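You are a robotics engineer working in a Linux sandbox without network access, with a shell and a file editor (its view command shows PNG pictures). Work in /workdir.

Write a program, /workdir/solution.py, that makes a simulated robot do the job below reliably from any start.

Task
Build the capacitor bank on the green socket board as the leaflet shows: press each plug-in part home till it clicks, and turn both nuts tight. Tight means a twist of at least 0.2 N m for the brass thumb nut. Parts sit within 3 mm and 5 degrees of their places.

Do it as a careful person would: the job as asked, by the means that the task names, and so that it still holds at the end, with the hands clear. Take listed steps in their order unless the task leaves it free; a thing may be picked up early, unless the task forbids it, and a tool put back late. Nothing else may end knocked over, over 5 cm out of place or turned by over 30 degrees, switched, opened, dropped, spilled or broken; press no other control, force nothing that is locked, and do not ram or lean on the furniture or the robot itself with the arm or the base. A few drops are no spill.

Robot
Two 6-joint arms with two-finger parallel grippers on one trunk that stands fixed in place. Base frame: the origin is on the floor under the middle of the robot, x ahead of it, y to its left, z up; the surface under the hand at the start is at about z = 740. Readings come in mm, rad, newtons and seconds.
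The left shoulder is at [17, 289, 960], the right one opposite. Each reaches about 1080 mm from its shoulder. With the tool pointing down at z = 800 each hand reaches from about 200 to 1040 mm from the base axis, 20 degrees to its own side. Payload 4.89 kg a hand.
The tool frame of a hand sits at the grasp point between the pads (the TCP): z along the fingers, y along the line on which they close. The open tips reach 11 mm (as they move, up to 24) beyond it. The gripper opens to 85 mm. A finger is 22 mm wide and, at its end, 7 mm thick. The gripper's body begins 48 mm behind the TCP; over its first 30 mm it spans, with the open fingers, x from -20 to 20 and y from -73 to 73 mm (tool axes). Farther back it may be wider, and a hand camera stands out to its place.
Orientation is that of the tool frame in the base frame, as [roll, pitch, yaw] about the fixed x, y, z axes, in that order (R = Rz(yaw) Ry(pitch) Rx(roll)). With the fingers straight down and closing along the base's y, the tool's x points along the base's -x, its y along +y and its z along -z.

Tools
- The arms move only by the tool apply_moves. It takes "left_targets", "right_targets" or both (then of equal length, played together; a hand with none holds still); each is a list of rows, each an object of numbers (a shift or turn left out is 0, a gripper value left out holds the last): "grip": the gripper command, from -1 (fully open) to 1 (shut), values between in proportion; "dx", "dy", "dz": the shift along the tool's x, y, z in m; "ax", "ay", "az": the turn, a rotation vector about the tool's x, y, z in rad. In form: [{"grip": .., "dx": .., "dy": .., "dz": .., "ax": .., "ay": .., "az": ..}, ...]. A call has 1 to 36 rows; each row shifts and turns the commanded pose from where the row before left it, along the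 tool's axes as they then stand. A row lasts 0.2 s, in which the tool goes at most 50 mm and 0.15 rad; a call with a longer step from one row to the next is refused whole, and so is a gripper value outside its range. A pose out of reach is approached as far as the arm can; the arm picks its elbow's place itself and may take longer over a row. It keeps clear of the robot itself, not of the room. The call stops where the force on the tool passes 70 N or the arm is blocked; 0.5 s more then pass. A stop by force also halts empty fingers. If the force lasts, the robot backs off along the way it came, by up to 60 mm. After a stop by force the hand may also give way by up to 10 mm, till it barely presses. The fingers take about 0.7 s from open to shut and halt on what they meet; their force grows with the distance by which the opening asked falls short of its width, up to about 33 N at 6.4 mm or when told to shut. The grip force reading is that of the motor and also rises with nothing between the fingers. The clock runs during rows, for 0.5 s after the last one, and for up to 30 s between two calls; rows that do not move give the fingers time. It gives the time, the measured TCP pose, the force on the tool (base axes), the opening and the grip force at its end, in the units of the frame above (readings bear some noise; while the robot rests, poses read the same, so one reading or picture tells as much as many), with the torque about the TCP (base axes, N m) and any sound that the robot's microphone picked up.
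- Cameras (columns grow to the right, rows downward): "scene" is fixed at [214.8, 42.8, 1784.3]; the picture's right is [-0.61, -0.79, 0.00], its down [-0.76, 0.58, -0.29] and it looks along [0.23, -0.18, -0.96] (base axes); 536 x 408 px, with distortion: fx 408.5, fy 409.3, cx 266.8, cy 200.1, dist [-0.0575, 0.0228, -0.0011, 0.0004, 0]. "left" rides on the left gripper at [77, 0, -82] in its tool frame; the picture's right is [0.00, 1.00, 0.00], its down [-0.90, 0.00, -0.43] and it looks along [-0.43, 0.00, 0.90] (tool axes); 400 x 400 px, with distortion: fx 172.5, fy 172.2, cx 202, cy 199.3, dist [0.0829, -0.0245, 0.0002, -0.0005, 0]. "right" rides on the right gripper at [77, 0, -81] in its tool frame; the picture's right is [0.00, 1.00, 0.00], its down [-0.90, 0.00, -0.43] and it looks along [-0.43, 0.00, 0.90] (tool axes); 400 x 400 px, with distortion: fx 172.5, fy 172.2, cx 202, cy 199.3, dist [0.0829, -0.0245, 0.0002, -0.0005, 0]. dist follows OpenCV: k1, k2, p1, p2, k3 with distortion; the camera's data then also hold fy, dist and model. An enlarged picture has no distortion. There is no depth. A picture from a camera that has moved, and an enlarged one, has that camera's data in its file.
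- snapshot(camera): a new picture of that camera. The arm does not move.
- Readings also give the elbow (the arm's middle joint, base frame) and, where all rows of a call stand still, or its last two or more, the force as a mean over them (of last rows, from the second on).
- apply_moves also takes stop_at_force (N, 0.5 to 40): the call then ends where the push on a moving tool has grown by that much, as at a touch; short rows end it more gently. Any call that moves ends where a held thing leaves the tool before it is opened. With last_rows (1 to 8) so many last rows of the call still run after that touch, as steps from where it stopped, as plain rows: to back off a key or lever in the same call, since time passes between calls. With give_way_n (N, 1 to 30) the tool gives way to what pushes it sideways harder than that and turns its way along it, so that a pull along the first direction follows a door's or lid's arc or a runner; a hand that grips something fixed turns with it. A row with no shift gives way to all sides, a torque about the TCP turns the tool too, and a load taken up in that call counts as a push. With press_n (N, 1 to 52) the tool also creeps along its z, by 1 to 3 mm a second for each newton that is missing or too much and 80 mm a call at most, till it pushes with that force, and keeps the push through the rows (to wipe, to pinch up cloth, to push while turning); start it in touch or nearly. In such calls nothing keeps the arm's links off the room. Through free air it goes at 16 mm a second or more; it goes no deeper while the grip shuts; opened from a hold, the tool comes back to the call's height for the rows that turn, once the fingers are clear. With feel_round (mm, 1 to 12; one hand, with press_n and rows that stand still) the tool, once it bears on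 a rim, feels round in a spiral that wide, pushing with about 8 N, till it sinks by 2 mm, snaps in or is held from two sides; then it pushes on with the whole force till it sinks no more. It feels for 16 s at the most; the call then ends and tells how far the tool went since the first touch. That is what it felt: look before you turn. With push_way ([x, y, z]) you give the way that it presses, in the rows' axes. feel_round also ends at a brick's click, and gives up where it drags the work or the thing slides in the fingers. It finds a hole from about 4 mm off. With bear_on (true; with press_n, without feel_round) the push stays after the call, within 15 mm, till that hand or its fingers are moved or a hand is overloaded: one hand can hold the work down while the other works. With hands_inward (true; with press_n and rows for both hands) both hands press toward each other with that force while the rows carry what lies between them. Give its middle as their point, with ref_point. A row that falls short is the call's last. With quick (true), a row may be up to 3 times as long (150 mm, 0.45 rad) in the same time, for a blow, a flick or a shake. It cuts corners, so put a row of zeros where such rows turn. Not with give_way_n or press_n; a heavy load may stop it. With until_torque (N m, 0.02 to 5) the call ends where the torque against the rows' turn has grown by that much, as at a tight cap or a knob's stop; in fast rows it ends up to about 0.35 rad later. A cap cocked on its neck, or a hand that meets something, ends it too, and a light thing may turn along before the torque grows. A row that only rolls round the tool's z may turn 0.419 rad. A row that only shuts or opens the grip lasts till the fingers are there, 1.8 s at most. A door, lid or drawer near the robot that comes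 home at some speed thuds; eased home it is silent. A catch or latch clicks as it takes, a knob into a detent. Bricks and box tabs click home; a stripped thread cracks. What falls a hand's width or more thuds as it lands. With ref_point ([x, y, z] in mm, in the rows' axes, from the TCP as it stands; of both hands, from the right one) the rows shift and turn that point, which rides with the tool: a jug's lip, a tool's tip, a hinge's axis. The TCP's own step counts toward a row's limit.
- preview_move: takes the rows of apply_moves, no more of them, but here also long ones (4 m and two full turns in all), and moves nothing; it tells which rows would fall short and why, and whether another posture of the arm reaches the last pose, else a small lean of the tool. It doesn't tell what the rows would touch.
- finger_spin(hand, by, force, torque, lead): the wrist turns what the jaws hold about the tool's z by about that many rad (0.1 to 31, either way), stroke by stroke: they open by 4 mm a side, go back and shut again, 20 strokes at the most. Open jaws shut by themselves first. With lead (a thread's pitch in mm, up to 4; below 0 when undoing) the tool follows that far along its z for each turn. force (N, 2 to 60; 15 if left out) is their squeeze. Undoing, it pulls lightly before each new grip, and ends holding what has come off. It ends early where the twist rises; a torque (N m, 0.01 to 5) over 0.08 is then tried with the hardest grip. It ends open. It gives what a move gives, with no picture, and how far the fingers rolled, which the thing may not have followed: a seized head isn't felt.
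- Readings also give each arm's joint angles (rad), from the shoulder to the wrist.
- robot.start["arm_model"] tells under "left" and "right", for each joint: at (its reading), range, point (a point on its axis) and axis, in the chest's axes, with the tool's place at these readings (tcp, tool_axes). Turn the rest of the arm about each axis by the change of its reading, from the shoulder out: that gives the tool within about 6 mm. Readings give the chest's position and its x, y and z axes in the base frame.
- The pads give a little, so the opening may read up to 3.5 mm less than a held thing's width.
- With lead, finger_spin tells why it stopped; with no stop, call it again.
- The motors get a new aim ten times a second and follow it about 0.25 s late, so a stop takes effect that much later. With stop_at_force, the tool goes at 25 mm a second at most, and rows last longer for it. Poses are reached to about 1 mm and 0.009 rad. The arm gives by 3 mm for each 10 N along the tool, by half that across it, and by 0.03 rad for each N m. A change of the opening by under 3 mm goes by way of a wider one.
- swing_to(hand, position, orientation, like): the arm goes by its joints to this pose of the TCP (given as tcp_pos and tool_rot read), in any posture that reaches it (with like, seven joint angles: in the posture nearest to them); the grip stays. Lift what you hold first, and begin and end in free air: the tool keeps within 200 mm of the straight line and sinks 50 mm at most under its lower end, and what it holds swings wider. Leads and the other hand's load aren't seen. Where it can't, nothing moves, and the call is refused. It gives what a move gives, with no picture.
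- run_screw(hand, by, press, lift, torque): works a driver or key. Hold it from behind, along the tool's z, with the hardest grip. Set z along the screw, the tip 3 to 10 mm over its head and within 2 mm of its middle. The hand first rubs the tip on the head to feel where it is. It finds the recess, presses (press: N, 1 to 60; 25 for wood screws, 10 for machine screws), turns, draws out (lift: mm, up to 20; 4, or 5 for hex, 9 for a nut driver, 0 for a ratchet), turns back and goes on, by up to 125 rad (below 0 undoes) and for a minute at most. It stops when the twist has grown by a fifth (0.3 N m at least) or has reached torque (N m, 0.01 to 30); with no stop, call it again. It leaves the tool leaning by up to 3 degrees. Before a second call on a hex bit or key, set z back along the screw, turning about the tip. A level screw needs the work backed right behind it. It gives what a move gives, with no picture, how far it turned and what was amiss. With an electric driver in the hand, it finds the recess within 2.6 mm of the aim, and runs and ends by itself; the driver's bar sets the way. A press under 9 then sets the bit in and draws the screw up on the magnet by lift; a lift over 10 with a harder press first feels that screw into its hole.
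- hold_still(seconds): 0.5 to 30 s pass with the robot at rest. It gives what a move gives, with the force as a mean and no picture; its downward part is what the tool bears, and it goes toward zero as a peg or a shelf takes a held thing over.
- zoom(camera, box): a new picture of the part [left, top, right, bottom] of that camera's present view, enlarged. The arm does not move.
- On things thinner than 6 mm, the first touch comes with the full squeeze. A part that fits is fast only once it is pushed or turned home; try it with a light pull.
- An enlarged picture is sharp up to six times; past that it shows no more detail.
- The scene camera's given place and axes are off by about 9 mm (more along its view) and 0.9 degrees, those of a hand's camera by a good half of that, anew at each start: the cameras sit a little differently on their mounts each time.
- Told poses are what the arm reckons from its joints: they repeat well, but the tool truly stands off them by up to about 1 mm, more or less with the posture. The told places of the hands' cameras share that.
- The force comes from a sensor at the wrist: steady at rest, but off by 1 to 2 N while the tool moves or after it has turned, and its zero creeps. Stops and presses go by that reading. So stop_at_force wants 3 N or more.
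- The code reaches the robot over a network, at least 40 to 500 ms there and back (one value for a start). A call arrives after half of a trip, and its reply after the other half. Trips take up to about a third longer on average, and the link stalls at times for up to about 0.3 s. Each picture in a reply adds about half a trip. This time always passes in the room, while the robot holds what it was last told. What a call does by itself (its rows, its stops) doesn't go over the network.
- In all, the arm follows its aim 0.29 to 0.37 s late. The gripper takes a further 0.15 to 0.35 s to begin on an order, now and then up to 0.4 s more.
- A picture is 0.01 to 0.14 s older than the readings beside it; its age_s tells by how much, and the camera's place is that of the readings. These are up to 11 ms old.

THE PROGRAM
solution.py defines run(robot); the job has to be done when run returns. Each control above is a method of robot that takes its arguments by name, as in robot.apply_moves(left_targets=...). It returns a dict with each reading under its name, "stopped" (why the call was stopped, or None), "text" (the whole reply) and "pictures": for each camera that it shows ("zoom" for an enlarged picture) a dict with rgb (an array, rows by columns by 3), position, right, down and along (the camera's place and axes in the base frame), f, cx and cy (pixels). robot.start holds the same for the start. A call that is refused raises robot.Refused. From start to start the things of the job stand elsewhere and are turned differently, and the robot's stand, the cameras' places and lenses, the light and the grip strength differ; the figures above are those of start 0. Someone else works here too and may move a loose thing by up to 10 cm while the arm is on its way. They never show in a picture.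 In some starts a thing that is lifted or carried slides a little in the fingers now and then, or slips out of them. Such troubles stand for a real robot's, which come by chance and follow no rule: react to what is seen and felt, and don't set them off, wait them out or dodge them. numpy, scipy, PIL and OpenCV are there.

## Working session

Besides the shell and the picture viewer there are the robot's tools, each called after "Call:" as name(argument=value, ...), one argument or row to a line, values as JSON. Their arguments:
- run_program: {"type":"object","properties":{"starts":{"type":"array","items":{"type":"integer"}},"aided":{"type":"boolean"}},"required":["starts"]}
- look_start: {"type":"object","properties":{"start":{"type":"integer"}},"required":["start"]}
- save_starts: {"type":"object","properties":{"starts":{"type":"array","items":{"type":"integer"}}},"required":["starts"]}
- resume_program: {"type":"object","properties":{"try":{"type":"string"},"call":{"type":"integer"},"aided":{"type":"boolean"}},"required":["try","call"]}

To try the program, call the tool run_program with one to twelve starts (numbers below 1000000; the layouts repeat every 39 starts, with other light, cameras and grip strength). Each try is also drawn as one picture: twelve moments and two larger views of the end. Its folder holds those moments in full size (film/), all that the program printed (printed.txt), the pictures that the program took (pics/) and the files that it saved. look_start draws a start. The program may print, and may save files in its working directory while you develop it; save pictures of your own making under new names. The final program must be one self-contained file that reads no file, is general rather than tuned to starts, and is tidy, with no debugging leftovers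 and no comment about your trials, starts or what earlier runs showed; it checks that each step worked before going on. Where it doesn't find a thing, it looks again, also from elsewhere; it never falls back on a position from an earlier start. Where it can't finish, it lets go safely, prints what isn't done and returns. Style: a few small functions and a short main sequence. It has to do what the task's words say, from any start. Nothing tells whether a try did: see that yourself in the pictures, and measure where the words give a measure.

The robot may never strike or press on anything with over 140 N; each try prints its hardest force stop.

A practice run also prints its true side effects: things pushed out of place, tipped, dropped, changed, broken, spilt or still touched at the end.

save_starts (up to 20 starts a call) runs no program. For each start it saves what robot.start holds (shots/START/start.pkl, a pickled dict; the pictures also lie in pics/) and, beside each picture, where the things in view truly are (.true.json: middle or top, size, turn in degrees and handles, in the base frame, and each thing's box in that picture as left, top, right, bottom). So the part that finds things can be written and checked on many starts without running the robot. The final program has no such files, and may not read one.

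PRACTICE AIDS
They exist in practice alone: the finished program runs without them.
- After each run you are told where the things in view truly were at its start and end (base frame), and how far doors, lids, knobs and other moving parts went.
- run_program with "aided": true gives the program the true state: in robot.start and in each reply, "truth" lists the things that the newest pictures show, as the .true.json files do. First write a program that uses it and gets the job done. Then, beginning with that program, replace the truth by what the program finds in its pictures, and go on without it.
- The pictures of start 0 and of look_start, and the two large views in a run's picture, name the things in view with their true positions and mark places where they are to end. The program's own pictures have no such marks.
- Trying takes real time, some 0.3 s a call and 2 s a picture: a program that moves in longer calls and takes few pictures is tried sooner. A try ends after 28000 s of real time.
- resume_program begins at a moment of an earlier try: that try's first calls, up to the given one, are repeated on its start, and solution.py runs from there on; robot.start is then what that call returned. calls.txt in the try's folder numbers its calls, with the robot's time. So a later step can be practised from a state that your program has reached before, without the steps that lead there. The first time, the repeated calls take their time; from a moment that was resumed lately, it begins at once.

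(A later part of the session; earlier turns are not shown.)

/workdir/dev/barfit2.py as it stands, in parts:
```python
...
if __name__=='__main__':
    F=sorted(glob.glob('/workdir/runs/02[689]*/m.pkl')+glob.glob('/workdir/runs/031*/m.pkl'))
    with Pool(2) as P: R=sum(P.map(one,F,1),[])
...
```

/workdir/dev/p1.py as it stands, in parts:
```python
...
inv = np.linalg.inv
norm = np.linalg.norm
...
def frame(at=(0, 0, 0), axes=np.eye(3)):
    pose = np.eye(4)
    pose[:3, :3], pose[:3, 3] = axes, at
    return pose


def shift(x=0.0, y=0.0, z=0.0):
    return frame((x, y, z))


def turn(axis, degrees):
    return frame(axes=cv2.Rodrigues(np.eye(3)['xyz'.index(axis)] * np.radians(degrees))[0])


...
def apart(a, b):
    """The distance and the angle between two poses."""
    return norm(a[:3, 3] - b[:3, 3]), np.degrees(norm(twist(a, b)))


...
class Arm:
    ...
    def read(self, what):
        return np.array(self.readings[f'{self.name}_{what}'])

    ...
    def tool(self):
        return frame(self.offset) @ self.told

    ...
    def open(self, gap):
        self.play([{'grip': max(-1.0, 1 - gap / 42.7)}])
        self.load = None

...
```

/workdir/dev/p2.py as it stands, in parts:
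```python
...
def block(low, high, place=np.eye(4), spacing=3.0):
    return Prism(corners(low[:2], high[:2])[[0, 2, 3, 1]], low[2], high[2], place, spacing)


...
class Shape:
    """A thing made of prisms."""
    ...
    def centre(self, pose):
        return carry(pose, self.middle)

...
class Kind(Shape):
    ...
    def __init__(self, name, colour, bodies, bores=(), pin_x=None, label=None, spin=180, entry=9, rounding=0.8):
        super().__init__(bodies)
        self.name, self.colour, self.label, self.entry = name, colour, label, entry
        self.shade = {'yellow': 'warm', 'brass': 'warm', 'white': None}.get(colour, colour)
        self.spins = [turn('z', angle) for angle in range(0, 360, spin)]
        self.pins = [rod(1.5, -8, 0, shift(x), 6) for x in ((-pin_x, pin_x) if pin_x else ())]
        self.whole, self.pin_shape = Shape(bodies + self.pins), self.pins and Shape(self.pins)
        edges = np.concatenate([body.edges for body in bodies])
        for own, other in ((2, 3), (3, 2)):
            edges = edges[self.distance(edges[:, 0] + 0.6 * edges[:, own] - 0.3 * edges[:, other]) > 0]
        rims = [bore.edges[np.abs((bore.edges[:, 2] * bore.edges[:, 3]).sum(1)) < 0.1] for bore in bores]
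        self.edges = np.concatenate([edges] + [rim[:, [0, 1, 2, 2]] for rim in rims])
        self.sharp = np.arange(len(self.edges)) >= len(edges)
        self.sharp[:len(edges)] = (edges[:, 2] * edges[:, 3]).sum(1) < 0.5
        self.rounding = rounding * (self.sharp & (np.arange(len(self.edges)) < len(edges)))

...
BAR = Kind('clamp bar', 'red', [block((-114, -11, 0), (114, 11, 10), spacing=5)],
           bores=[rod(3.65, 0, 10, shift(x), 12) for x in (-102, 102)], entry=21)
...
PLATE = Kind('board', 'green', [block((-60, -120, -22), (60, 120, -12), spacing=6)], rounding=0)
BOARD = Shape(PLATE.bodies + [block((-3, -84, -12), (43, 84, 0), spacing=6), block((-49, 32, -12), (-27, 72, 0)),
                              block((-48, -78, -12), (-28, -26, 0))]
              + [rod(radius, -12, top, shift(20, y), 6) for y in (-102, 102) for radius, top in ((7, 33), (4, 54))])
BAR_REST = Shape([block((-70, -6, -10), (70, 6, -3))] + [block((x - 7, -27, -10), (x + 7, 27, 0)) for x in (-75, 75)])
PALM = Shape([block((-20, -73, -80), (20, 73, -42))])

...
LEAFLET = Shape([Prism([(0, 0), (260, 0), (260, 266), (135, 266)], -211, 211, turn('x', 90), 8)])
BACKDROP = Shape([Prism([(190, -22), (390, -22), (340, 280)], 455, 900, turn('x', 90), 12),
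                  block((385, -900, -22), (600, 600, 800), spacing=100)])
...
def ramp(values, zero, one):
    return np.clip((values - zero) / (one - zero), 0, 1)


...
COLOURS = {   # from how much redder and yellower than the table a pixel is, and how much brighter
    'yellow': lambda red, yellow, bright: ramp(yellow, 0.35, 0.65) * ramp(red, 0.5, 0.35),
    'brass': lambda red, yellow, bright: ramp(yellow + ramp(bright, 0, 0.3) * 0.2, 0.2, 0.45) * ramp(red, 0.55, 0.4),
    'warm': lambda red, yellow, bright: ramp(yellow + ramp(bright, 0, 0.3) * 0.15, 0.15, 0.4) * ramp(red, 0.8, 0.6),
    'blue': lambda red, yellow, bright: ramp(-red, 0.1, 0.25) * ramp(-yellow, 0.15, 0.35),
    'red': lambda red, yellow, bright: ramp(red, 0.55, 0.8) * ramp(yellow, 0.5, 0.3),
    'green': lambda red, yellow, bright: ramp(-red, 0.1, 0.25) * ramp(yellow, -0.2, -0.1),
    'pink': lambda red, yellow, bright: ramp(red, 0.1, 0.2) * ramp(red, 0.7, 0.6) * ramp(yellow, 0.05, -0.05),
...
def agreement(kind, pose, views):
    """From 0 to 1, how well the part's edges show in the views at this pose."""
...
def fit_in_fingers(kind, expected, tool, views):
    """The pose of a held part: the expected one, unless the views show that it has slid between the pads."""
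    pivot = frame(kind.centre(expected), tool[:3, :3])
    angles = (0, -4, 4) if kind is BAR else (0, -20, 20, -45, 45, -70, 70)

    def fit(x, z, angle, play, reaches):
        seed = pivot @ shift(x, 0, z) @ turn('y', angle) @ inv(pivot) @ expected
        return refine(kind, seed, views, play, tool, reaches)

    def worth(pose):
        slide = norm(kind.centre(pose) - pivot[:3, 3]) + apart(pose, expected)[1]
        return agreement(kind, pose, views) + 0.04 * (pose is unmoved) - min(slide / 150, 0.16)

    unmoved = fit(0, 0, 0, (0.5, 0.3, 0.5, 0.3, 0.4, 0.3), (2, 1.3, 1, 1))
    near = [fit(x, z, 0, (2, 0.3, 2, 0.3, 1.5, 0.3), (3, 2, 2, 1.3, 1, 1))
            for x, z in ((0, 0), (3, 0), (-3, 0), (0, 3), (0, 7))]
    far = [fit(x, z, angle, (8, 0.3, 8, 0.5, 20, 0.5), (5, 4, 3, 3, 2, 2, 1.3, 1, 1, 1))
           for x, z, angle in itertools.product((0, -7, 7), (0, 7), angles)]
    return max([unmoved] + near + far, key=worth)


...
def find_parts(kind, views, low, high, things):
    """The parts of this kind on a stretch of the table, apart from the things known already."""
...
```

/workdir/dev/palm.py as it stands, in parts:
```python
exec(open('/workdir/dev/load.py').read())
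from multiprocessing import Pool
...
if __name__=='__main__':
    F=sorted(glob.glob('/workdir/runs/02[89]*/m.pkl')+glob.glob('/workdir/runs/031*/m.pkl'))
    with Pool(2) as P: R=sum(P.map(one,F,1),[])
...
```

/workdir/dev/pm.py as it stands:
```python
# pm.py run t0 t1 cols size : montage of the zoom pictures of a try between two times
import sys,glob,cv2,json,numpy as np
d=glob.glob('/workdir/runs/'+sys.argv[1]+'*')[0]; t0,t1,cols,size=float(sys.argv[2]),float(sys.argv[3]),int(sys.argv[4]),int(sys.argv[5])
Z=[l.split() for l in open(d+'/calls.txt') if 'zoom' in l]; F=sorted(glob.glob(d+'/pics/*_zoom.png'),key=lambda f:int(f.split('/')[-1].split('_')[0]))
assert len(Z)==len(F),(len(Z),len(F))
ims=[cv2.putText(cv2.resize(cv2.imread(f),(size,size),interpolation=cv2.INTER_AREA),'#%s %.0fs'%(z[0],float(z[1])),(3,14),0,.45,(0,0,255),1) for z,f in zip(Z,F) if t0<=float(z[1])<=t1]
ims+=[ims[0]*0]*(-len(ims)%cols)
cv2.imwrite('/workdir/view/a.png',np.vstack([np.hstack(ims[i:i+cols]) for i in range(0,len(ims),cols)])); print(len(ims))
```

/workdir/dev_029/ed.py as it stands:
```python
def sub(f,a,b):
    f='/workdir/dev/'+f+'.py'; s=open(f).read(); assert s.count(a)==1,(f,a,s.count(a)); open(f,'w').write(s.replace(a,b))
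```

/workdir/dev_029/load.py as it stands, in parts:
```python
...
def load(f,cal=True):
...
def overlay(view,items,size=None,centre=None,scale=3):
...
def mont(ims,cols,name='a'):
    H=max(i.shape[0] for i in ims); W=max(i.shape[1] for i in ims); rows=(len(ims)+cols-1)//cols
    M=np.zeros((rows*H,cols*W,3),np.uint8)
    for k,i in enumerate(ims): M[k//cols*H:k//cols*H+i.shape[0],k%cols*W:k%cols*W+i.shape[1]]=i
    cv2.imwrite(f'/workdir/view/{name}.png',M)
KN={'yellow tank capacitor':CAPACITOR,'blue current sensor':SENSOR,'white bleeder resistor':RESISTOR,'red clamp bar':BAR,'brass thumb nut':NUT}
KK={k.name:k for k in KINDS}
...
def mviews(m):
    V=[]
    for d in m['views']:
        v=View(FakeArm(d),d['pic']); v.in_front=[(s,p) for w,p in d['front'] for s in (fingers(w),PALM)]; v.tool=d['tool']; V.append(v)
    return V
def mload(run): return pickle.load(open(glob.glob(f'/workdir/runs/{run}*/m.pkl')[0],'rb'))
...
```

View /workdir/view/b.png

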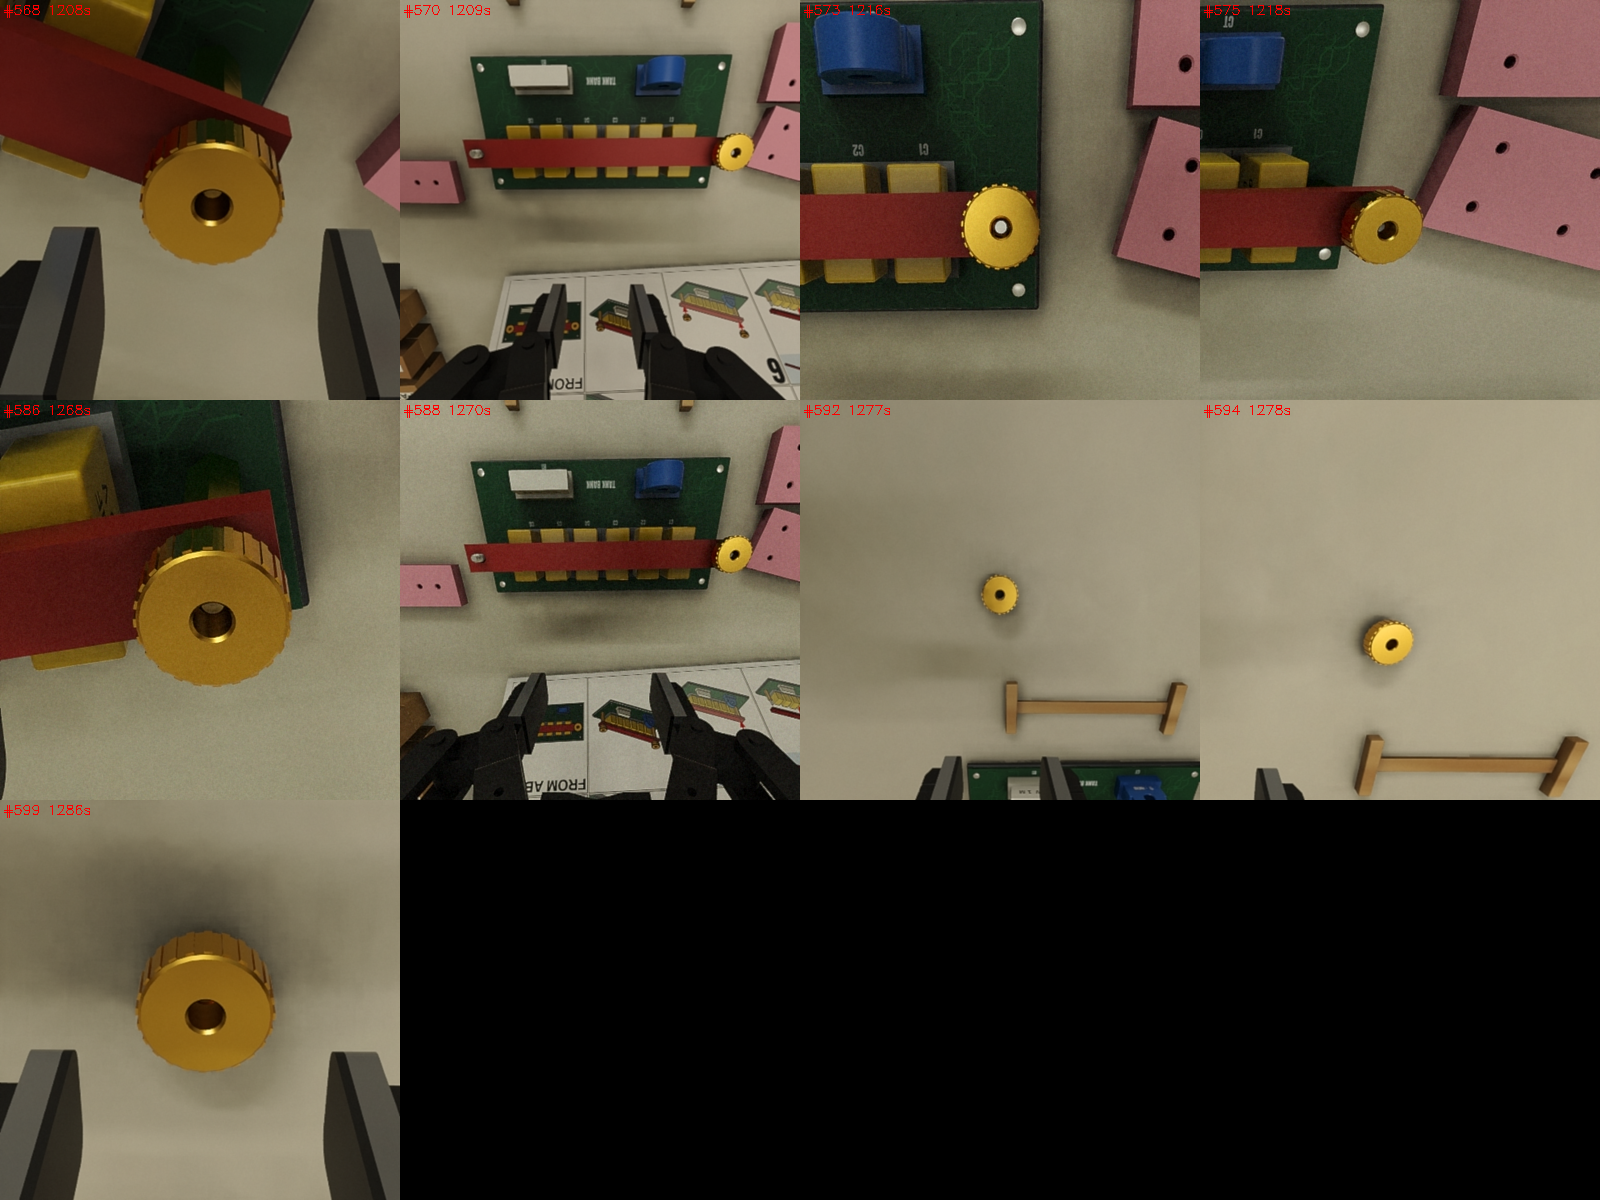

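```bash
cd /workdir && cat > /tmp/v.py <<'EOF'
exec(open('/workdir/dev/load.py').read())
PALM2=Shape([block((-20, -73, -80), (20, 73, -53))])
F=sorted(glob.glob('/workdir/runs/02[689]*/m.pkl')+glob.glob('/workdir/runs/031*/m.pkl'))
R=[]
for f in F:
    for m in pickle.load(open(f,'rb')):
        if m['kind']=='clamp bar' and m['tag'] in('measure','let_go','pick_up'):
            R.append((f.split('/')[-2],m))
pickle.dump(R,open('/tmp/bars.pkl','wb'))
S=[]
for n,m in R:
    V=mviews(m); a0=agreement(BAR,m['pose'],V)
    for v in V: v.in_front=[(PALM2 if s is PALM else s,p) for s,p in v.in_front]
    S.append((agreement(BAR,m['pose'],V),a0,n,m,V))
ims=[]
for tag in('let_go','measure'):
    T=sorted([s for s in S if s[3]['tag']==tag],key=lambda s:s[0])
    print(tag,[(round(s[0],2),round(s[1],2)) for s in T[:12]])
    for a1,a0,n,m,V in T[:4]:
        im=overlay(V[0],[(BAR,m['pose'])],scale=2)[:,180:620].copy(); cv2.putText(im,'%s %.2f %.2f'%(n,a0,a1),(3,14),0,.5,(0,0,255),1); ims.append(im)
mont(ims,4)
EOF
python /tmp/v.py
```

```text
let_go [(np.float64(0.59), np.float64(0.59)), (np.float64(0.74), np.float64(0.78)), (np.float64(0.74), np.float64(0.74)), (np.float64(0.76), np.float64(0.89)), (np.float64(0.79), np.float64(0.79)), (np.float64(0.79), np.float64(0.81)), (np.float64(0.8), np.float64(0.8)), (np.float64(0.8), np.float64(0.84)), (np.float64(0.8), np.float64(0.8)), (np.float64(0.8), np.float64(0.8)), (np.float64(0.81), np.float64(0.87)), (np.float64(0.82), np.float64(0.89))]
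measure [(np.float64(0.56), np.float64(0.74)), (np.float64(0.66), np.float64(0.73)), (np.float64(0.7), np.float64(0.92)), (np.float64(0.81), np.float64(0.83)), (np.float64(0.83), np.float64(0.83)), (np.float64(0.83), np.float64(0.83)), (np.float64(0.84), np.float64(0.83)), (np.float64(0.85), np.float64(0.84)), (np.float64(0.85), np.float64(0.86)), (np.float64(0.87), np.float64(0.88)), (np.float64(0.89), np.float64(0.88)), (np.float64(0.9), np.float64(0.87))]
```

View /workdir/view/a.png

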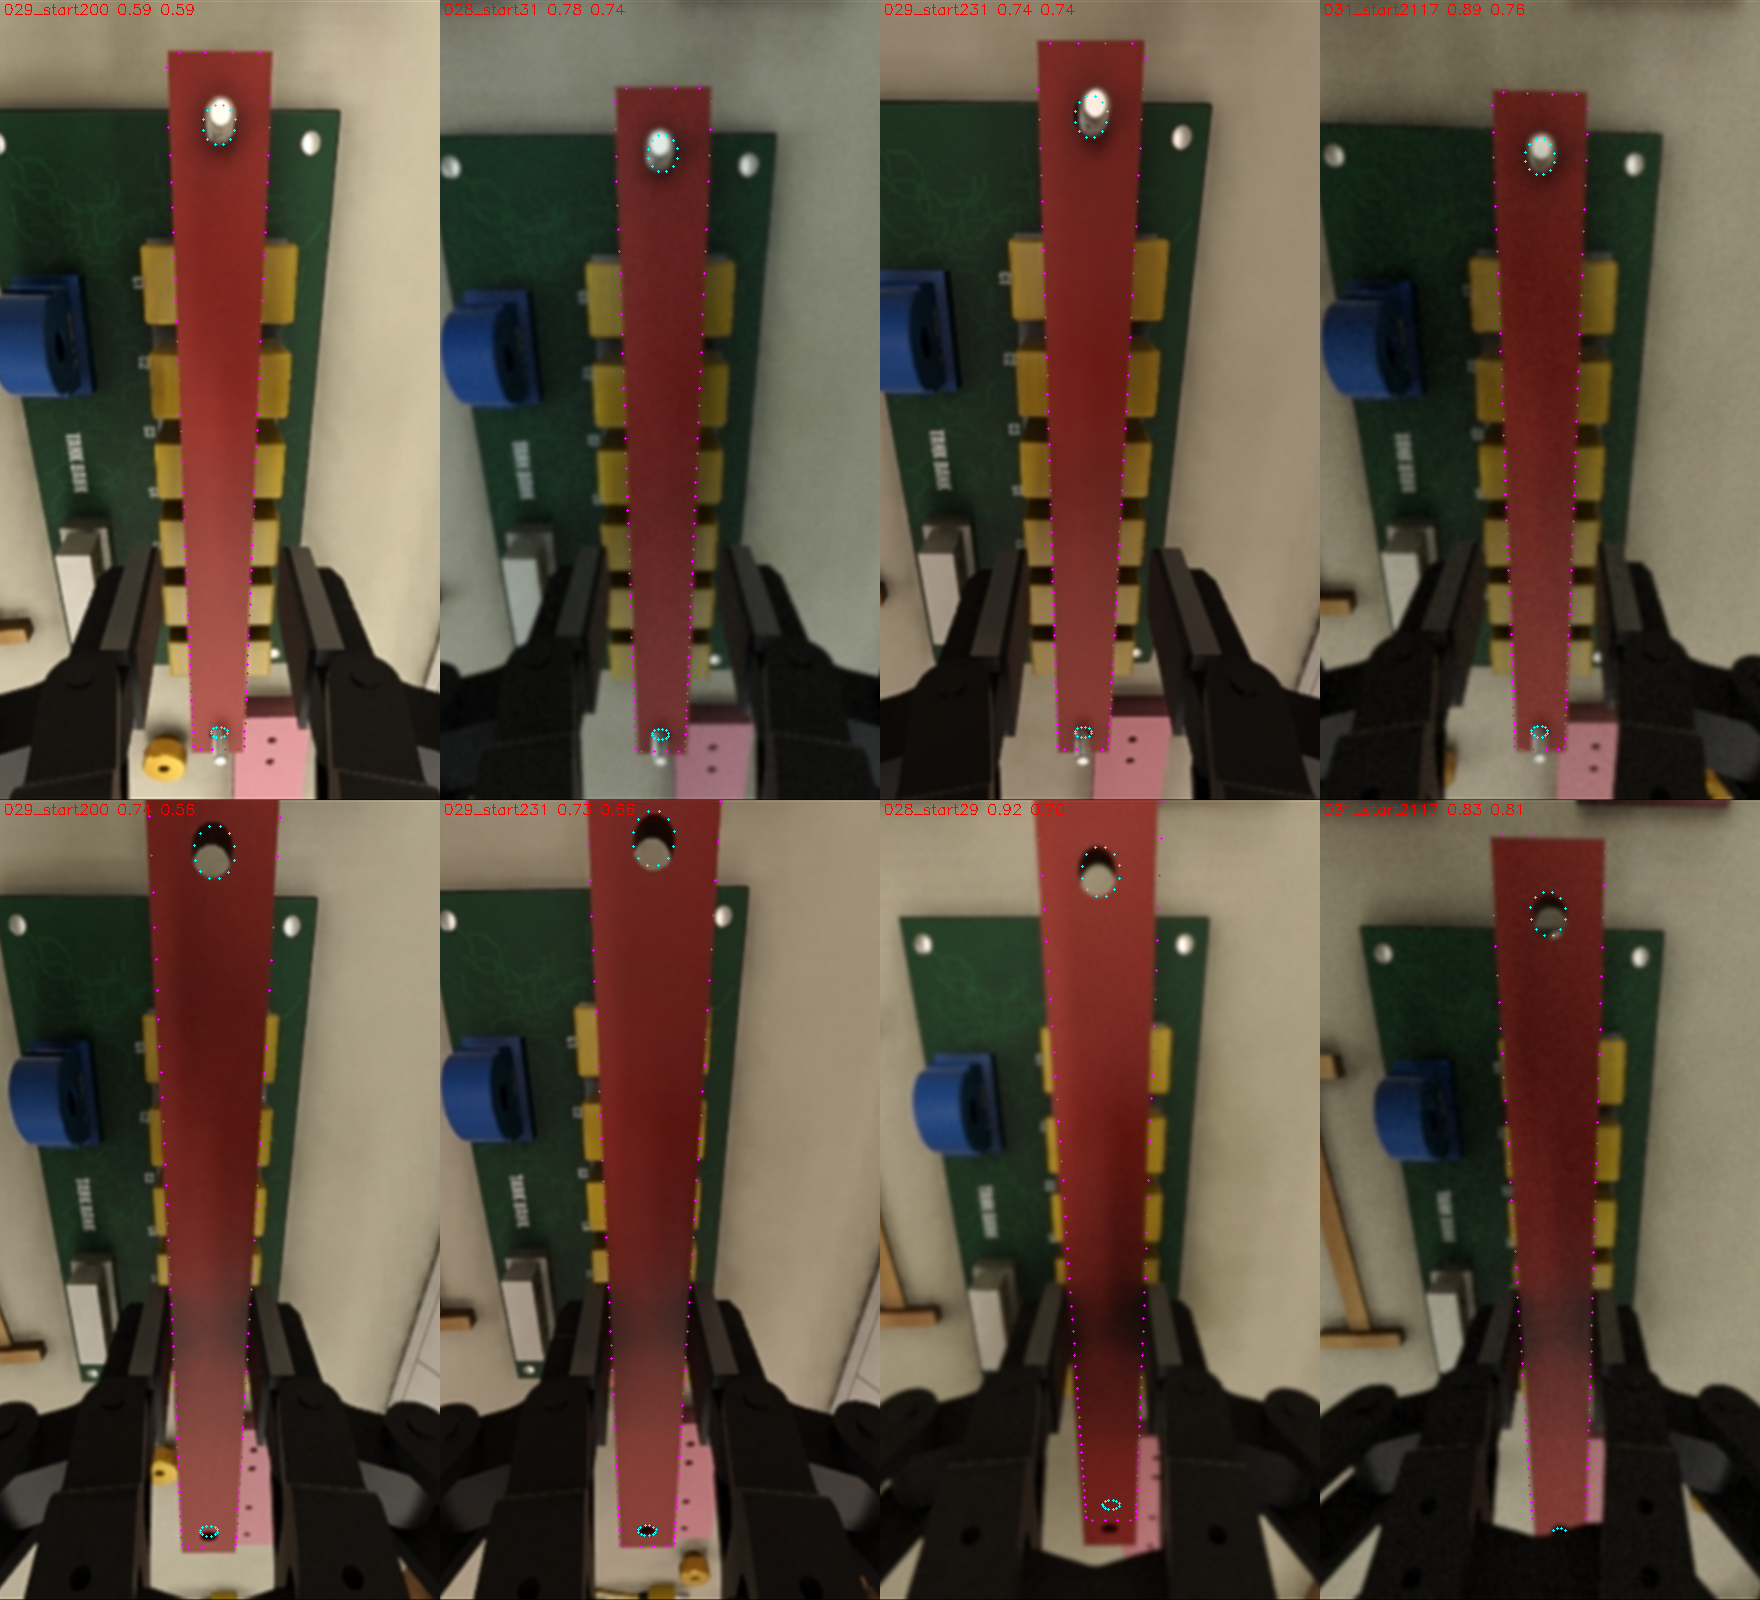

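```bash
cd /workdir && cat > /tmp/v.py <<'EOF'
exec(open('/workdir/dev/load.py').read())
PALM2=Shape([block((-20, -73, -80), (20, 73, -53))])
R=pickle.load(open('/tmp/bars.pkl','rb'))
for lo,hi in ((0.55,0.8),(0.35,0.6),(0.25,0.45),(0.15,0.35)):
    COLOURS['rosy']=lambda red,yellow,bright: ramp(red,lo,hi)*ramp(yellow,0.5,0.3)
    BAR.shade='rosy'
    out={}
    for n,m in R:
        V=mviews(m)
        for v in V: v.in_front=[(PALM2 if s is PALM else s,p) for s,p in v.in_front]
        p=m['pose']
        if n=='028_start29' and m['tag']=='measure': continue
        out.setdefault(m['tag'],[]).append((agreement(BAR,p,V),agreement(BAR,p@shift(4),V),agreement(BAR,p@shift(0,3),V),agreement(BAR,p@shift(0,0,6),V)))
    print(lo,hi)
    for k,a in out.items():
        a=np.array(a); print('  ',k,np.sort(a[:,0])[:5],'mean',a.mean(0),'max wrong',a.max(0)[1:])
EOF
python /tmp/v.py
```

```text
0.55 0.8
   pick_up [0.75 0.91 0.93 0.95 0.95] mean [0.99 0.59 0.37 0.74] max wrong [0.68 0.48 0.86]
   measure [0.56 0.66 0.81 0.83 0.83] mean [0.94 0.61 0.31 0.61] max wrong [0.83 0.48 0.88]
   let_go [0.59 0.74 0.74 0.76 0.79] mean [0.83 0.57 0.3  0.62] max wrong [0.65 0.38 0.77]
0.35 0.6
   pick_up [1. 1. 1. 1. 1.] mean [1.   0.6  0.38 0.79] max wrong [0.72 0.5  0.87]
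   measure [0.95 0.96 0.97 0.97 0.97] mean [0.99 0.68 0.33 0.74] max wrong [0.85 0.56 1.  ]
   let_go [0.82 0.83 0.84 0.84 0.84] mean [0.88 0.62 0.33 0.69] max wrong [0.7  0.41 0.78]
0.25 0.45
   pick_up [1. 1. 1. 1. 1.] mean [1.   0.6  0.39 0.82] max wrong [0.72 0.5  0.88]
   measure [0.95 0.98 0.98 0.98 0.98] mean [0.99 0.7  0.33 0.78] max wrong [0.87 0.57 1.  ]
   let_go [0.83 0.84 0.84 0.85 0.85] mean [0.89 0.63 0.35 0.71] max wrong [0.71 0.46 0.79]
0.15 0.35
   pick_up [1. 1. 1. 1. 1.] mean [1.   0.62 0.41 0.84] max wrong [0.72 0.51 0.88]
   measure [0.94 0.97 0.97 0.97 0.97] mean [0.99 0.7  0.35 0.8 ] max wrong [0.86 0.56 1.  ]
   let_go [0.84 0.85 0.86 0.86 0.86] mean [0.9  0.65 0.37 0.73] max wrong [0.72 0.48 0.79]
```

```bash
cd /workdir && cp -r dev dev_030 && python - <<'EOF'
exec(open('/workdir/dev/ed.py').read())
sub('p2',"{'yellow': 'warm', 'brass': 'warm', 'white': None}","{'yellow': 'warm', 'brass': 'warm', 'red': 'rosy', 'white': None}")
sub('p2',"""    'green': lambda red""","""    'rosy': lambda red, yellow, bright: ramp(red, 0.35, 0.6) * ramp(yellow, 0.5, 0.3),
    'green': lambda red""")
sub('p2',"(20, 73, -42))])","(20, 73, -53))])")
sub('p2',"""    angles = (0, -4, 4) if kind is BAR else (0, -20, 20, -45, 45, -70, 70)
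""","""    angles, askew = ((0, -4, 4), 1.5) if kind is BAR else ((0, -20, 20, -45, 45, -70, 70), 0.3)
""")
sub('p2',"(0.5, 0.3, 0.5, 0.3, 0.4, 0.3)","(0.5, 0.3, 0.5, 0.3, 0.4, askew)")
sub('p2',"(2, 0.3, 2, 0.3, 1.5, 0.3)","(2, 0.3, 2, 0.3, 1.5, askew)")
sub('p2',"(8, 0.3, 8, 0.5, 20, 0.5)","(8, 0.3, 8, 0.5, 20, askew + 0.2)")
EOF
diff dev/p2.py dev_030/p2.py
cat > dev/barfit3.py <<'EOF'
exec(open('/workdir/dev/load.py').read())
from multiprocessing import Pool
SL=[(0,0,0),(4,0,0),(-6,0,0),(0,3,0),(0,0,3),(8,2,-2),(0,0,7),(12,0,0)]
def one(a):
    n,m=a; V=mviews(m); tool=V[0].tool; true=m['expected']; r=[]
    for x,z,a in SL:
        pv=frame(BAR.centre(true),tool[:3,:3]); exp=pv@inv(shift(x,0,z)@turn('y',a))@inv(pv)@true
        p=fit_in_fingers(BAR,exp,tool,V); d=tool[:3,:3].T@(BAR.centre(p)-BAR.centre(true))
        r.append((abs(d[0]),abs(d[2]),apart(p,true)[1],agreement(BAR,p,V)))
    return r
if __name__=='__main__':
    R=[(n,m) for n,m in pickle.load(open('/tmp/bars.pkl','rb')) if m['tag']=='measure']
    with Pool(2) as P: A=np.array(P.map(one,R,1))
    for j,s in enumerate(SL):
        a=A[:,j]; print('  ',s,'mean',a.mean(0),'max',a.max(0)[:3],'minag %.2f'%a[:,3].min(),'bad',((a[:,0]>2)|(a[:,1]>3)|(a[:,2]>2)).sum(),'of',len(a))
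EOF
time OMP_NUM_THREADS=1 timeout 575 python dev/barfit3.py 2>&1 | tail -40
```

```text
93c93
<         self.shade = {'yellow': 'warm', 'brass': 'warm', 'red': 'rosy', 'white': None}.get(colour, colour)
---
>         self.shade = {'yellow': 'warm', 'brass': 'warm', 'white': None}.get(colour, colour)
149c149
< PALM = Shape([block((-20, -73, -80), (20, 73, -53))])
---
> PALM = Shape([block((-20, -73, -80), (20, 73, -42))])
199d198
<     'rosy': lambda red, yellow, bright: ramp(red, 0.35, 0.6) * ramp(yellow, 0.5, 0.3),
460c459
<     angles, askew = ((0, -4, 4), 1.5) if kind is BAR else ((0, -20, 20, -45, 45, -70, 70), 0.3)
---
>     angles = (0, -4, 4) if kind is BAR else (0, -20, 20, -45, 45, -70, 70)
470,471c469,470
<     unmoved = fit(0, 0, 0, (0.5, 0.3, 0.5, 0.3, 0.4, askew), (2, 1.3, 1, 1))
<     near = [fit(x, z, 0, (2, 0.3, 2, 0.3, 1.5, askew), (3, 2, 2, 1.3, 1, 1))
---
>     unmoved = fit(0, 0, 0, (0.5, 0.3, 0.5, 0.3, 0.4, 0.3), (2, 1.3, 1, 1))
>     near = [fit(x, z, 0, (2, 0.3, 2, 0.3, 1.5, 0.3), (3, 2, 2, 1.3, 1, 1))
473c472
<     far = [fit(x, z, angle, (8, 0.3, 8, 0.5, 20, askew + 0.2), (5, 4, 3, 3, 2, 2, 1.3, 1, 1, 1))
---
>     far = [fit(x, z, angle, (8, 0.3, 8, 0.5, 20, 0.5), (5, 4, 3, 3, 2, 2, 1.3, 1, 1, 1))
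   (0, 0, 0) mean [0.06 0.04 0.13 0.99] max [0.17 0.13 0.51] minag 0.92 bad 0 of 54
   (4, 0, 0) mean [0.61 0.4  0.31 0.99] max [2.53 1.75 0.99] minag 0.92 bad 2 of 54
   (-6, 0, 0) mean [1.46 0.62 0.62 0.99] max [7.68 2.34 1.75] minag 0.94 bad 4 of 54
   (0, 3, 0) mean [0.34 1.71 0.28 0.98] max [1.16 3.   1.05] minag 0.92 bad 0 of 54
   (0, 0, 3) mean [0.52 0.58 1.49 0.99] max [1.98 2.75 3.12] minag 0.93 bad 21 of 54
   (8, 2, -2) mean [0.9  0.86 0.77 0.99] max [1.99 2.34 1.63] minag 0.91 bad 0 of 54
   (0, 0, 7) mean [0.83 0.73 1.45 0.99] max [3.59 2.91 7.04] minag 0.95 bad 10 of 54
   (12, 0, 0) mean [0.82 0.64 0.49 0.98] max [3.27 2.14 1.33] minag 0.89 bad 4 of 54
real	2m49.021s
user	5m32.597s
sys	0m0.333s
```

```bash
cd /workdir && cat > dev/barfind.py <<'EOF'
exec(open('/workdir/dev/load.py').read())
from multiprocessing import Pool
def one(f):
    out=[]; M=pickle.load(open(f,'rb')); S=[m for m in M if m['tag']=='survey'][0]; board=S['pose']
    things=[(LEAFLET,S['leaflet']),(BACKDROP,board),(BOARD,board)]
    for m in [S]+[m for m in M if m['tag']=='inspect' and m['kind']=='clamp bar'][:1]:
        V=mviews(m)
        for v in V: v.in_front=things[:1]
        if m is S:
            low,high=board[:2,3]+(-390,-480),board[:2,3]+(330,420); old=[(p,s) for k,p,s in S['loose'] if k=='clamp bar']
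        else:
            c=BAR.centre(m['pose'])[:2]; low,high=c-80,c+80; old=[(m['pose'],0)]
        P=find_parts(BAR,V,low,high,things)
        out.append('%s %s'%(m['tag'],[(round(float(p.score),2),[round(float(norm(p.centre-BAR.centre(q))),1) for q,s in old]) for p in P])+' old %s'%[round(float(s),2) for q,s in old])
    return f.split('/')[-2]+' '+' | '.join(out)
if __name__=='__main__':
    F=sorted(glob.glob('/workdir/runs/02[89]*/m.pkl')+glob.glob('/workdir/runs/031*/m.pkl'))
    with Pool(2) as P: print('\n'.join(P.map(one,F,1)))
EOF
time OMP_NUM_THREADS=1 timeout 575 python dev/barfind.py 2>&1 | tail -40
```

```text
028_start18 survey [(0.98, [0.2])] old [0.98] | inspect [(1.0, [0.4])] old [0.0]
028_start25 survey [(0.99, [0.5])] old [0.96] | inspect [(0.99, [0.1])] old [0.0]
028_start26 survey [(0.99, [0.1])] old [0.98] | inspect [(1.0, [0.5])] old [0.0]
028_start27 survey [(0.97, [0.4])] old [0.98] | inspect [(1.0, [0.1])] old [0.0]
028_start28 survey [(0.98, [0.1])] old [0.97] | inspect [(0.99, [0.1])] old [0.0]
028_start29 survey [(0.98, [0.3])] old [0.95] | inspect [(0.99, [0.3])] old [0.0]
028_start31 survey [(0.98, [0.2])] old [0.94] | inspect [(1.0, [0.1])] old [0.0]
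028_start32 survey [(0.98, [0.3])] old [0.96] | inspect [(0.99, [0.4])] old [0.0]
028_start33 survey [(0.95, [0.3])] old [0.95] | inspect [(0.99, [0.2])] old [0.0]
028_start34 survey [(0.98, [0.2])] old [0.96] | inspect [(1.0, [0.1])] old [0.0]
028_start37 survey [(0.98, [0.1])] old [0.97] | inspect [(0.99, [0.3])] old [0.0]
028_start38 survey [(0.99, [0.2])] old [0.97] | inspect [(0.99, [0.3])] old [0.0]
029_start195 survey [(1.0, [0.3])] old [0.97] | inspect [(1.0, [0.1])] old [0.0]
029_start196 survey [(0.96, [0.4])] old [0.9] | inspect [(1.0, [0.2])] old [0.0]
029_start200 survey [(0.98, [0.4])] old [0.96] | inspect [(1.0, [0.6])] old [0.0]
029_start201 survey [(0.97, [0.4])] old [0.94] | inspect [(0.99, [0.1])] old [0.0]
029_start202 survey [(0.97, [0.3])] old [0.96] | inspect [(0.99, [0.6])] old [0.0]
029_start206 survey [(0.98, [0.2])] old [0.97] | inspect [(1.0, [0.2])] old [0.0]
029_start207 survey [(0.97, [0.3])] old [0.97] | inspect [(1.0, [0.0])] old [0.0]
029_start208 survey [(0.97, [0.3])] old [0.96] | inspect [(1.0, [0.1])] old [0.0]
029_start209 survey [(0.98, [0.5])] old [0.95] | inspect [(0.99, [0.1])] old [0.0]
029_start210 survey [(0.98, [0.2])] old [0.98] | inspect [(1.0, [0.1])] old [0.0]
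029_start219 survey [(0.97, [0.4])] old [0.95] | inspect [(1.0, [0.2])] old [0.0]
029_start231 survey [(0.97, [0.3])] old [0.96] | inspect [(0.99, [0.3])] old [0.0]
031_start12367 survey [(0.75, [4.9])] old [0.55] | inspect [(0.98, [0.5])] old [0.0]
031_start2117 survey [(0.98, [0.1])] old [0.93] | inspect [(0.99, [0.6])] old [0.0]
031_start3260 survey [(0.99, [0.5])] old [0.93] | inspect [(0.99, [0.4])] old [0.0]
031_start4389 survey [(0.98, [0.4])] old [0.95] | inspect [(0.99, [0.1])] old [0.0]
031_start5531 survey [(0.98, [0.3])] old [0.97] | inspect [(0.99, [0.1])] old [0.0]
real	0m32.549s
user	0m58.045s
sys	0m3.531s
```

```bash
cd /workdir && python dev/pm.py 030_start12367 750 925 7 260
```

```text
28
```

View /workdir/view/a.png

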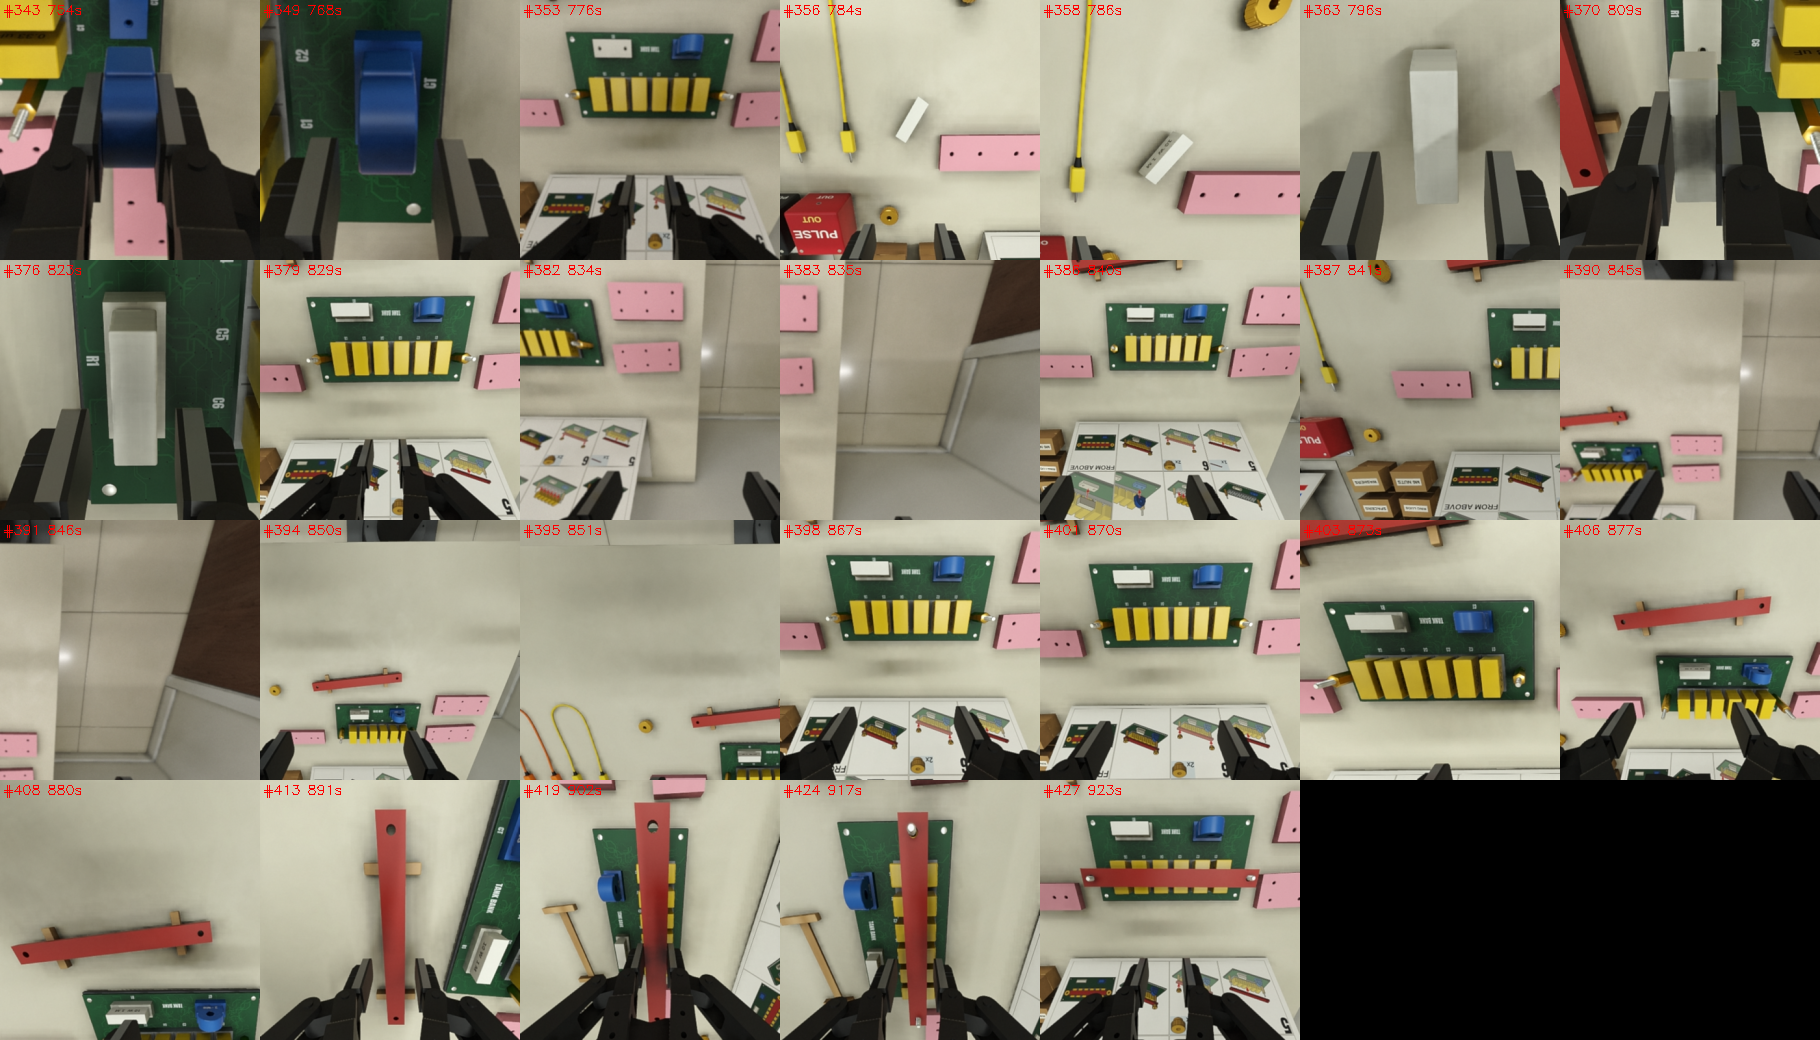

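```bash
cd /workdir && head -30 runs/031_start12367/log.txt | cut -c1-330; cat > /tmp/v.py <<'EOF'
exec(open('/workdir/dev/load.py').read())
M=mload('031_start12367'); S=[m for m in M if m['tag']=='survey'][0]; V=mviews(S)
I=[m for m in M if m['tag']=='inspect' and m['kind']=='clamp bar'][0]
print([(d['arm'],d['camera'][:3,3].round()) for d in S['views']])
items=[(BAR,I['pose']),(PLATE,S['pose'])]
mont([overlay(v,items,scale=1) for v in V],4)
print([round(agreement(BAR,I['pose'],[v]),2) for v in V])
EOF
python /tmp/v.py
```

```text
   19 #16  plate [ 652.4 -127.8] 0.64 yaw 0.25 [([650.0, -120.0], -90.0)]
   67 #38 STOCK board [ 649.6 -120.1  761.6] leaflet [ 830.6 -124.1] [('bar', 524, -179, 0.55), ('cap', 413, -100, 0.99), ('cap', 452, 34, 0.97), ('cap', 692, 100, 0.96), ('cap', 800, 135, 0.92), ('cap', 493, 157, 0.87), ('cap', 492, 154, 0.73), ('cap', 770, 171, 0.71), ('cap', 680, -599, 0.57), ('sen', 776, -330, 1.0), ('nut', 
   92 #41  plate [ 649.5 -119.9] 0.94 yaw -0.09 [([650.0, -120.0], -90.0)]
   98 #45  inspect capacitor [ 413.4 -100.3  749.9] 0.99 [([413.0, -100.0, 751.0], 0.97, 'err [ 0.6 -0.8  0.8] tilt 90.0/90')]
   98 #45 PICK capacitor [413.5 -99.9 750.8] sc 0.97 r w42 lean90.0 u-15.0 d7.0 a168 tilt 0 play 7 c4.6 -> w42 lean0.0 u0.0 d0.0 a256
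  108 #49   pick_up ag 0.99 moved [-0.   0.  -0.6] 0.4 err [ 0.5 -0.8  0.2] tilt 89.9/90
  130 #59  measure r 2 w42 lean90.0 u-15.0 d6.9 a168 moved [ 0.  -0.1  0.1] 0.0 ag 0.98 gap 42.0 err [-0.2 -0.5 -0.2] tilt 45.3/45
  143 #66  measure l 2 w42 lean0.0 u0.2 d-0.2 a280 moved [ 0.2 -0.   0.2] -0.0 ag 0.97 gap 42.0 err [ 0.1 -0.5  0.9] tilt 45.3/45
  151 #68  done hand_over
  155 #71  measure l 1 w42 lean0.0 u0.4 d-0.3 a280 moved [0.2 0.  0.1] -0.0 ag 0.98 gap 42.0 err [-0.9 -0.4  0.4] tilt 0.1/0
  166 #74   CALL apply_moves l {'press_n': 16, 'feel_round': 4} stop: it sank and bears again, or is held from two sides; the comm heard: snap tcp [670.0, -50.9, 801.0] F [-0.6, 0.0, 2.4] gap 42.0 ['the left tool went since the first touch: [0.7, -0.2, -5.0]']
  166 #74  set_in True at [ 0.2 -0.3  0.9]
  170 #77   let_go ag 0.97 moved [0.4 0.1 0.7] 0.2 err [ 0.1 -0.1  0.3] tilt 0.2/0
  176 #81  plate [ 649.5 -121.5] 0.71 yaw -0.17 [([650.0, -120.0], -90.0)]
  184 #86  inspect capacitor [451.7  34.  749.4] 0.97 [([451.0, 35.0, 751.0], 0.99, 'err [-0.1 -0.1  0.6] tilt 90.0/90')]
  184 #86 PICK capacitor [451.1  34.9 750.6] sc 0.99 l w42 lean90.0 u-15.0 d3.0 a120 tilt 0 play 7 c5.2 -> w42 lean0.0 u0.0 d0.0 a256
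  196 #91   pick_up ag 0.98 moved [-0.  -0.1 -0.5] 0.1 err [-0.2 -0.3  0.1] tilt 90.0/90
  219 #101  measure l 2 w42 lean90.0 u-15.0 d3.0 a120 moved [0. 0. 0.] -0.0 ag 0.98 gap 42.0 err [0.3 0.4 0.1] tilt 44.8/45
  232 #108  measure r 2 w42 lean0.0 u0.1 d-0.1 a280 moved [ 0.1 -0.1  0.1] 0.0 ag 0.98 gap 42.0 err [-0.5 -0.5  0. ] tilt 44.3/45
  241 #110  done hand_over
  245 #113  measure r 1 w42 lean0.2 u-1.0 d-2.3 a240 moved [-1.1 -0.   2.2] 0.2 ag 0.96 gap 42.0 err [-0.6  1.2 -1.2] tilt 0.2/1
  256 #116   CALL apply_moves r {'press_n': 16, 'feel_round': 4} stop: it sank and bears again, or is held from two sides; the comm heard: snap tcp [669.5, -78.2, 801.6] F [0.1, -0.1, 1.4] gap 42.0 ['the right tool went since the first touch: [0.3, 0.4, -6.1]']
  256 #116  set_in True at [-0.4  0.8 -0.6]
  259 #119   let_go ag 1.00 moved [0.1 0.2 1.2] 0.4 err [-0.3  0.1  0.8] tilt 0.4/0
  266 #123  plate [ 649.6 -121.1] 0.93 yaw -0.14 [([650.0, -120.0], -90.0)]
  275 #128  inspect capacitor [691.8  99.9 770.4] 0.96 [([692.0, 100.0, 771.0], 0.97, 'err [-0.2 -0.1  0.2] tilt 0.0/0')]
  275 #128 PICK capacitor [691.8  99.9 771.2] sc 0.97 l w42 lean0.0 u0.0 d7.0 a360 tilt 0 play 7 c2.1 -> direct
  286 #133   pick_up ag 1.00 moved [ 0.2 -0.  -0.5] 0.1 err [-0.1 -0.2 -0.2] tilt 0.1/0
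  300 #140  measure l 1 w42 lean0.0 u-0.5 d5.3 a400 moved [-0.5  0.   1.7] 0.0 ag 0.99 gap 42.0 err [-0.6 -1.6 -1.2] tilt 0.4/1
  311 #143   CALL apply_moves l {'press_n': 16, 'feel_round': 4} stop: it sank and bears again, or is held from two sides; the comm heard: snap tcp [669.7, -106.8, 794.0] F [-0.2, -0.5, 1.9] gap 42.0 ['the left tool went since the first touch: [0.1, -0.1, -5.8]']
[('left', array([ 742.,  267., 1160.])), ('left', array([ 742.,  267., 1160.])), ('right', array([ 735., -260., 1168.])), ('right', array([ 735., -260., 1168.])), ('left', array([ 427.,  267., 1158.])), ('left', array([ 427.,  267., 1158.])), ('right', array([ 421., -261., 1169.])), ('right', array([ 421., -261., 1169.]))]
[0.0, 0.0, 0.0, 0.0, 0.0, 0.0, np.float64(1.0), 0.0]
```

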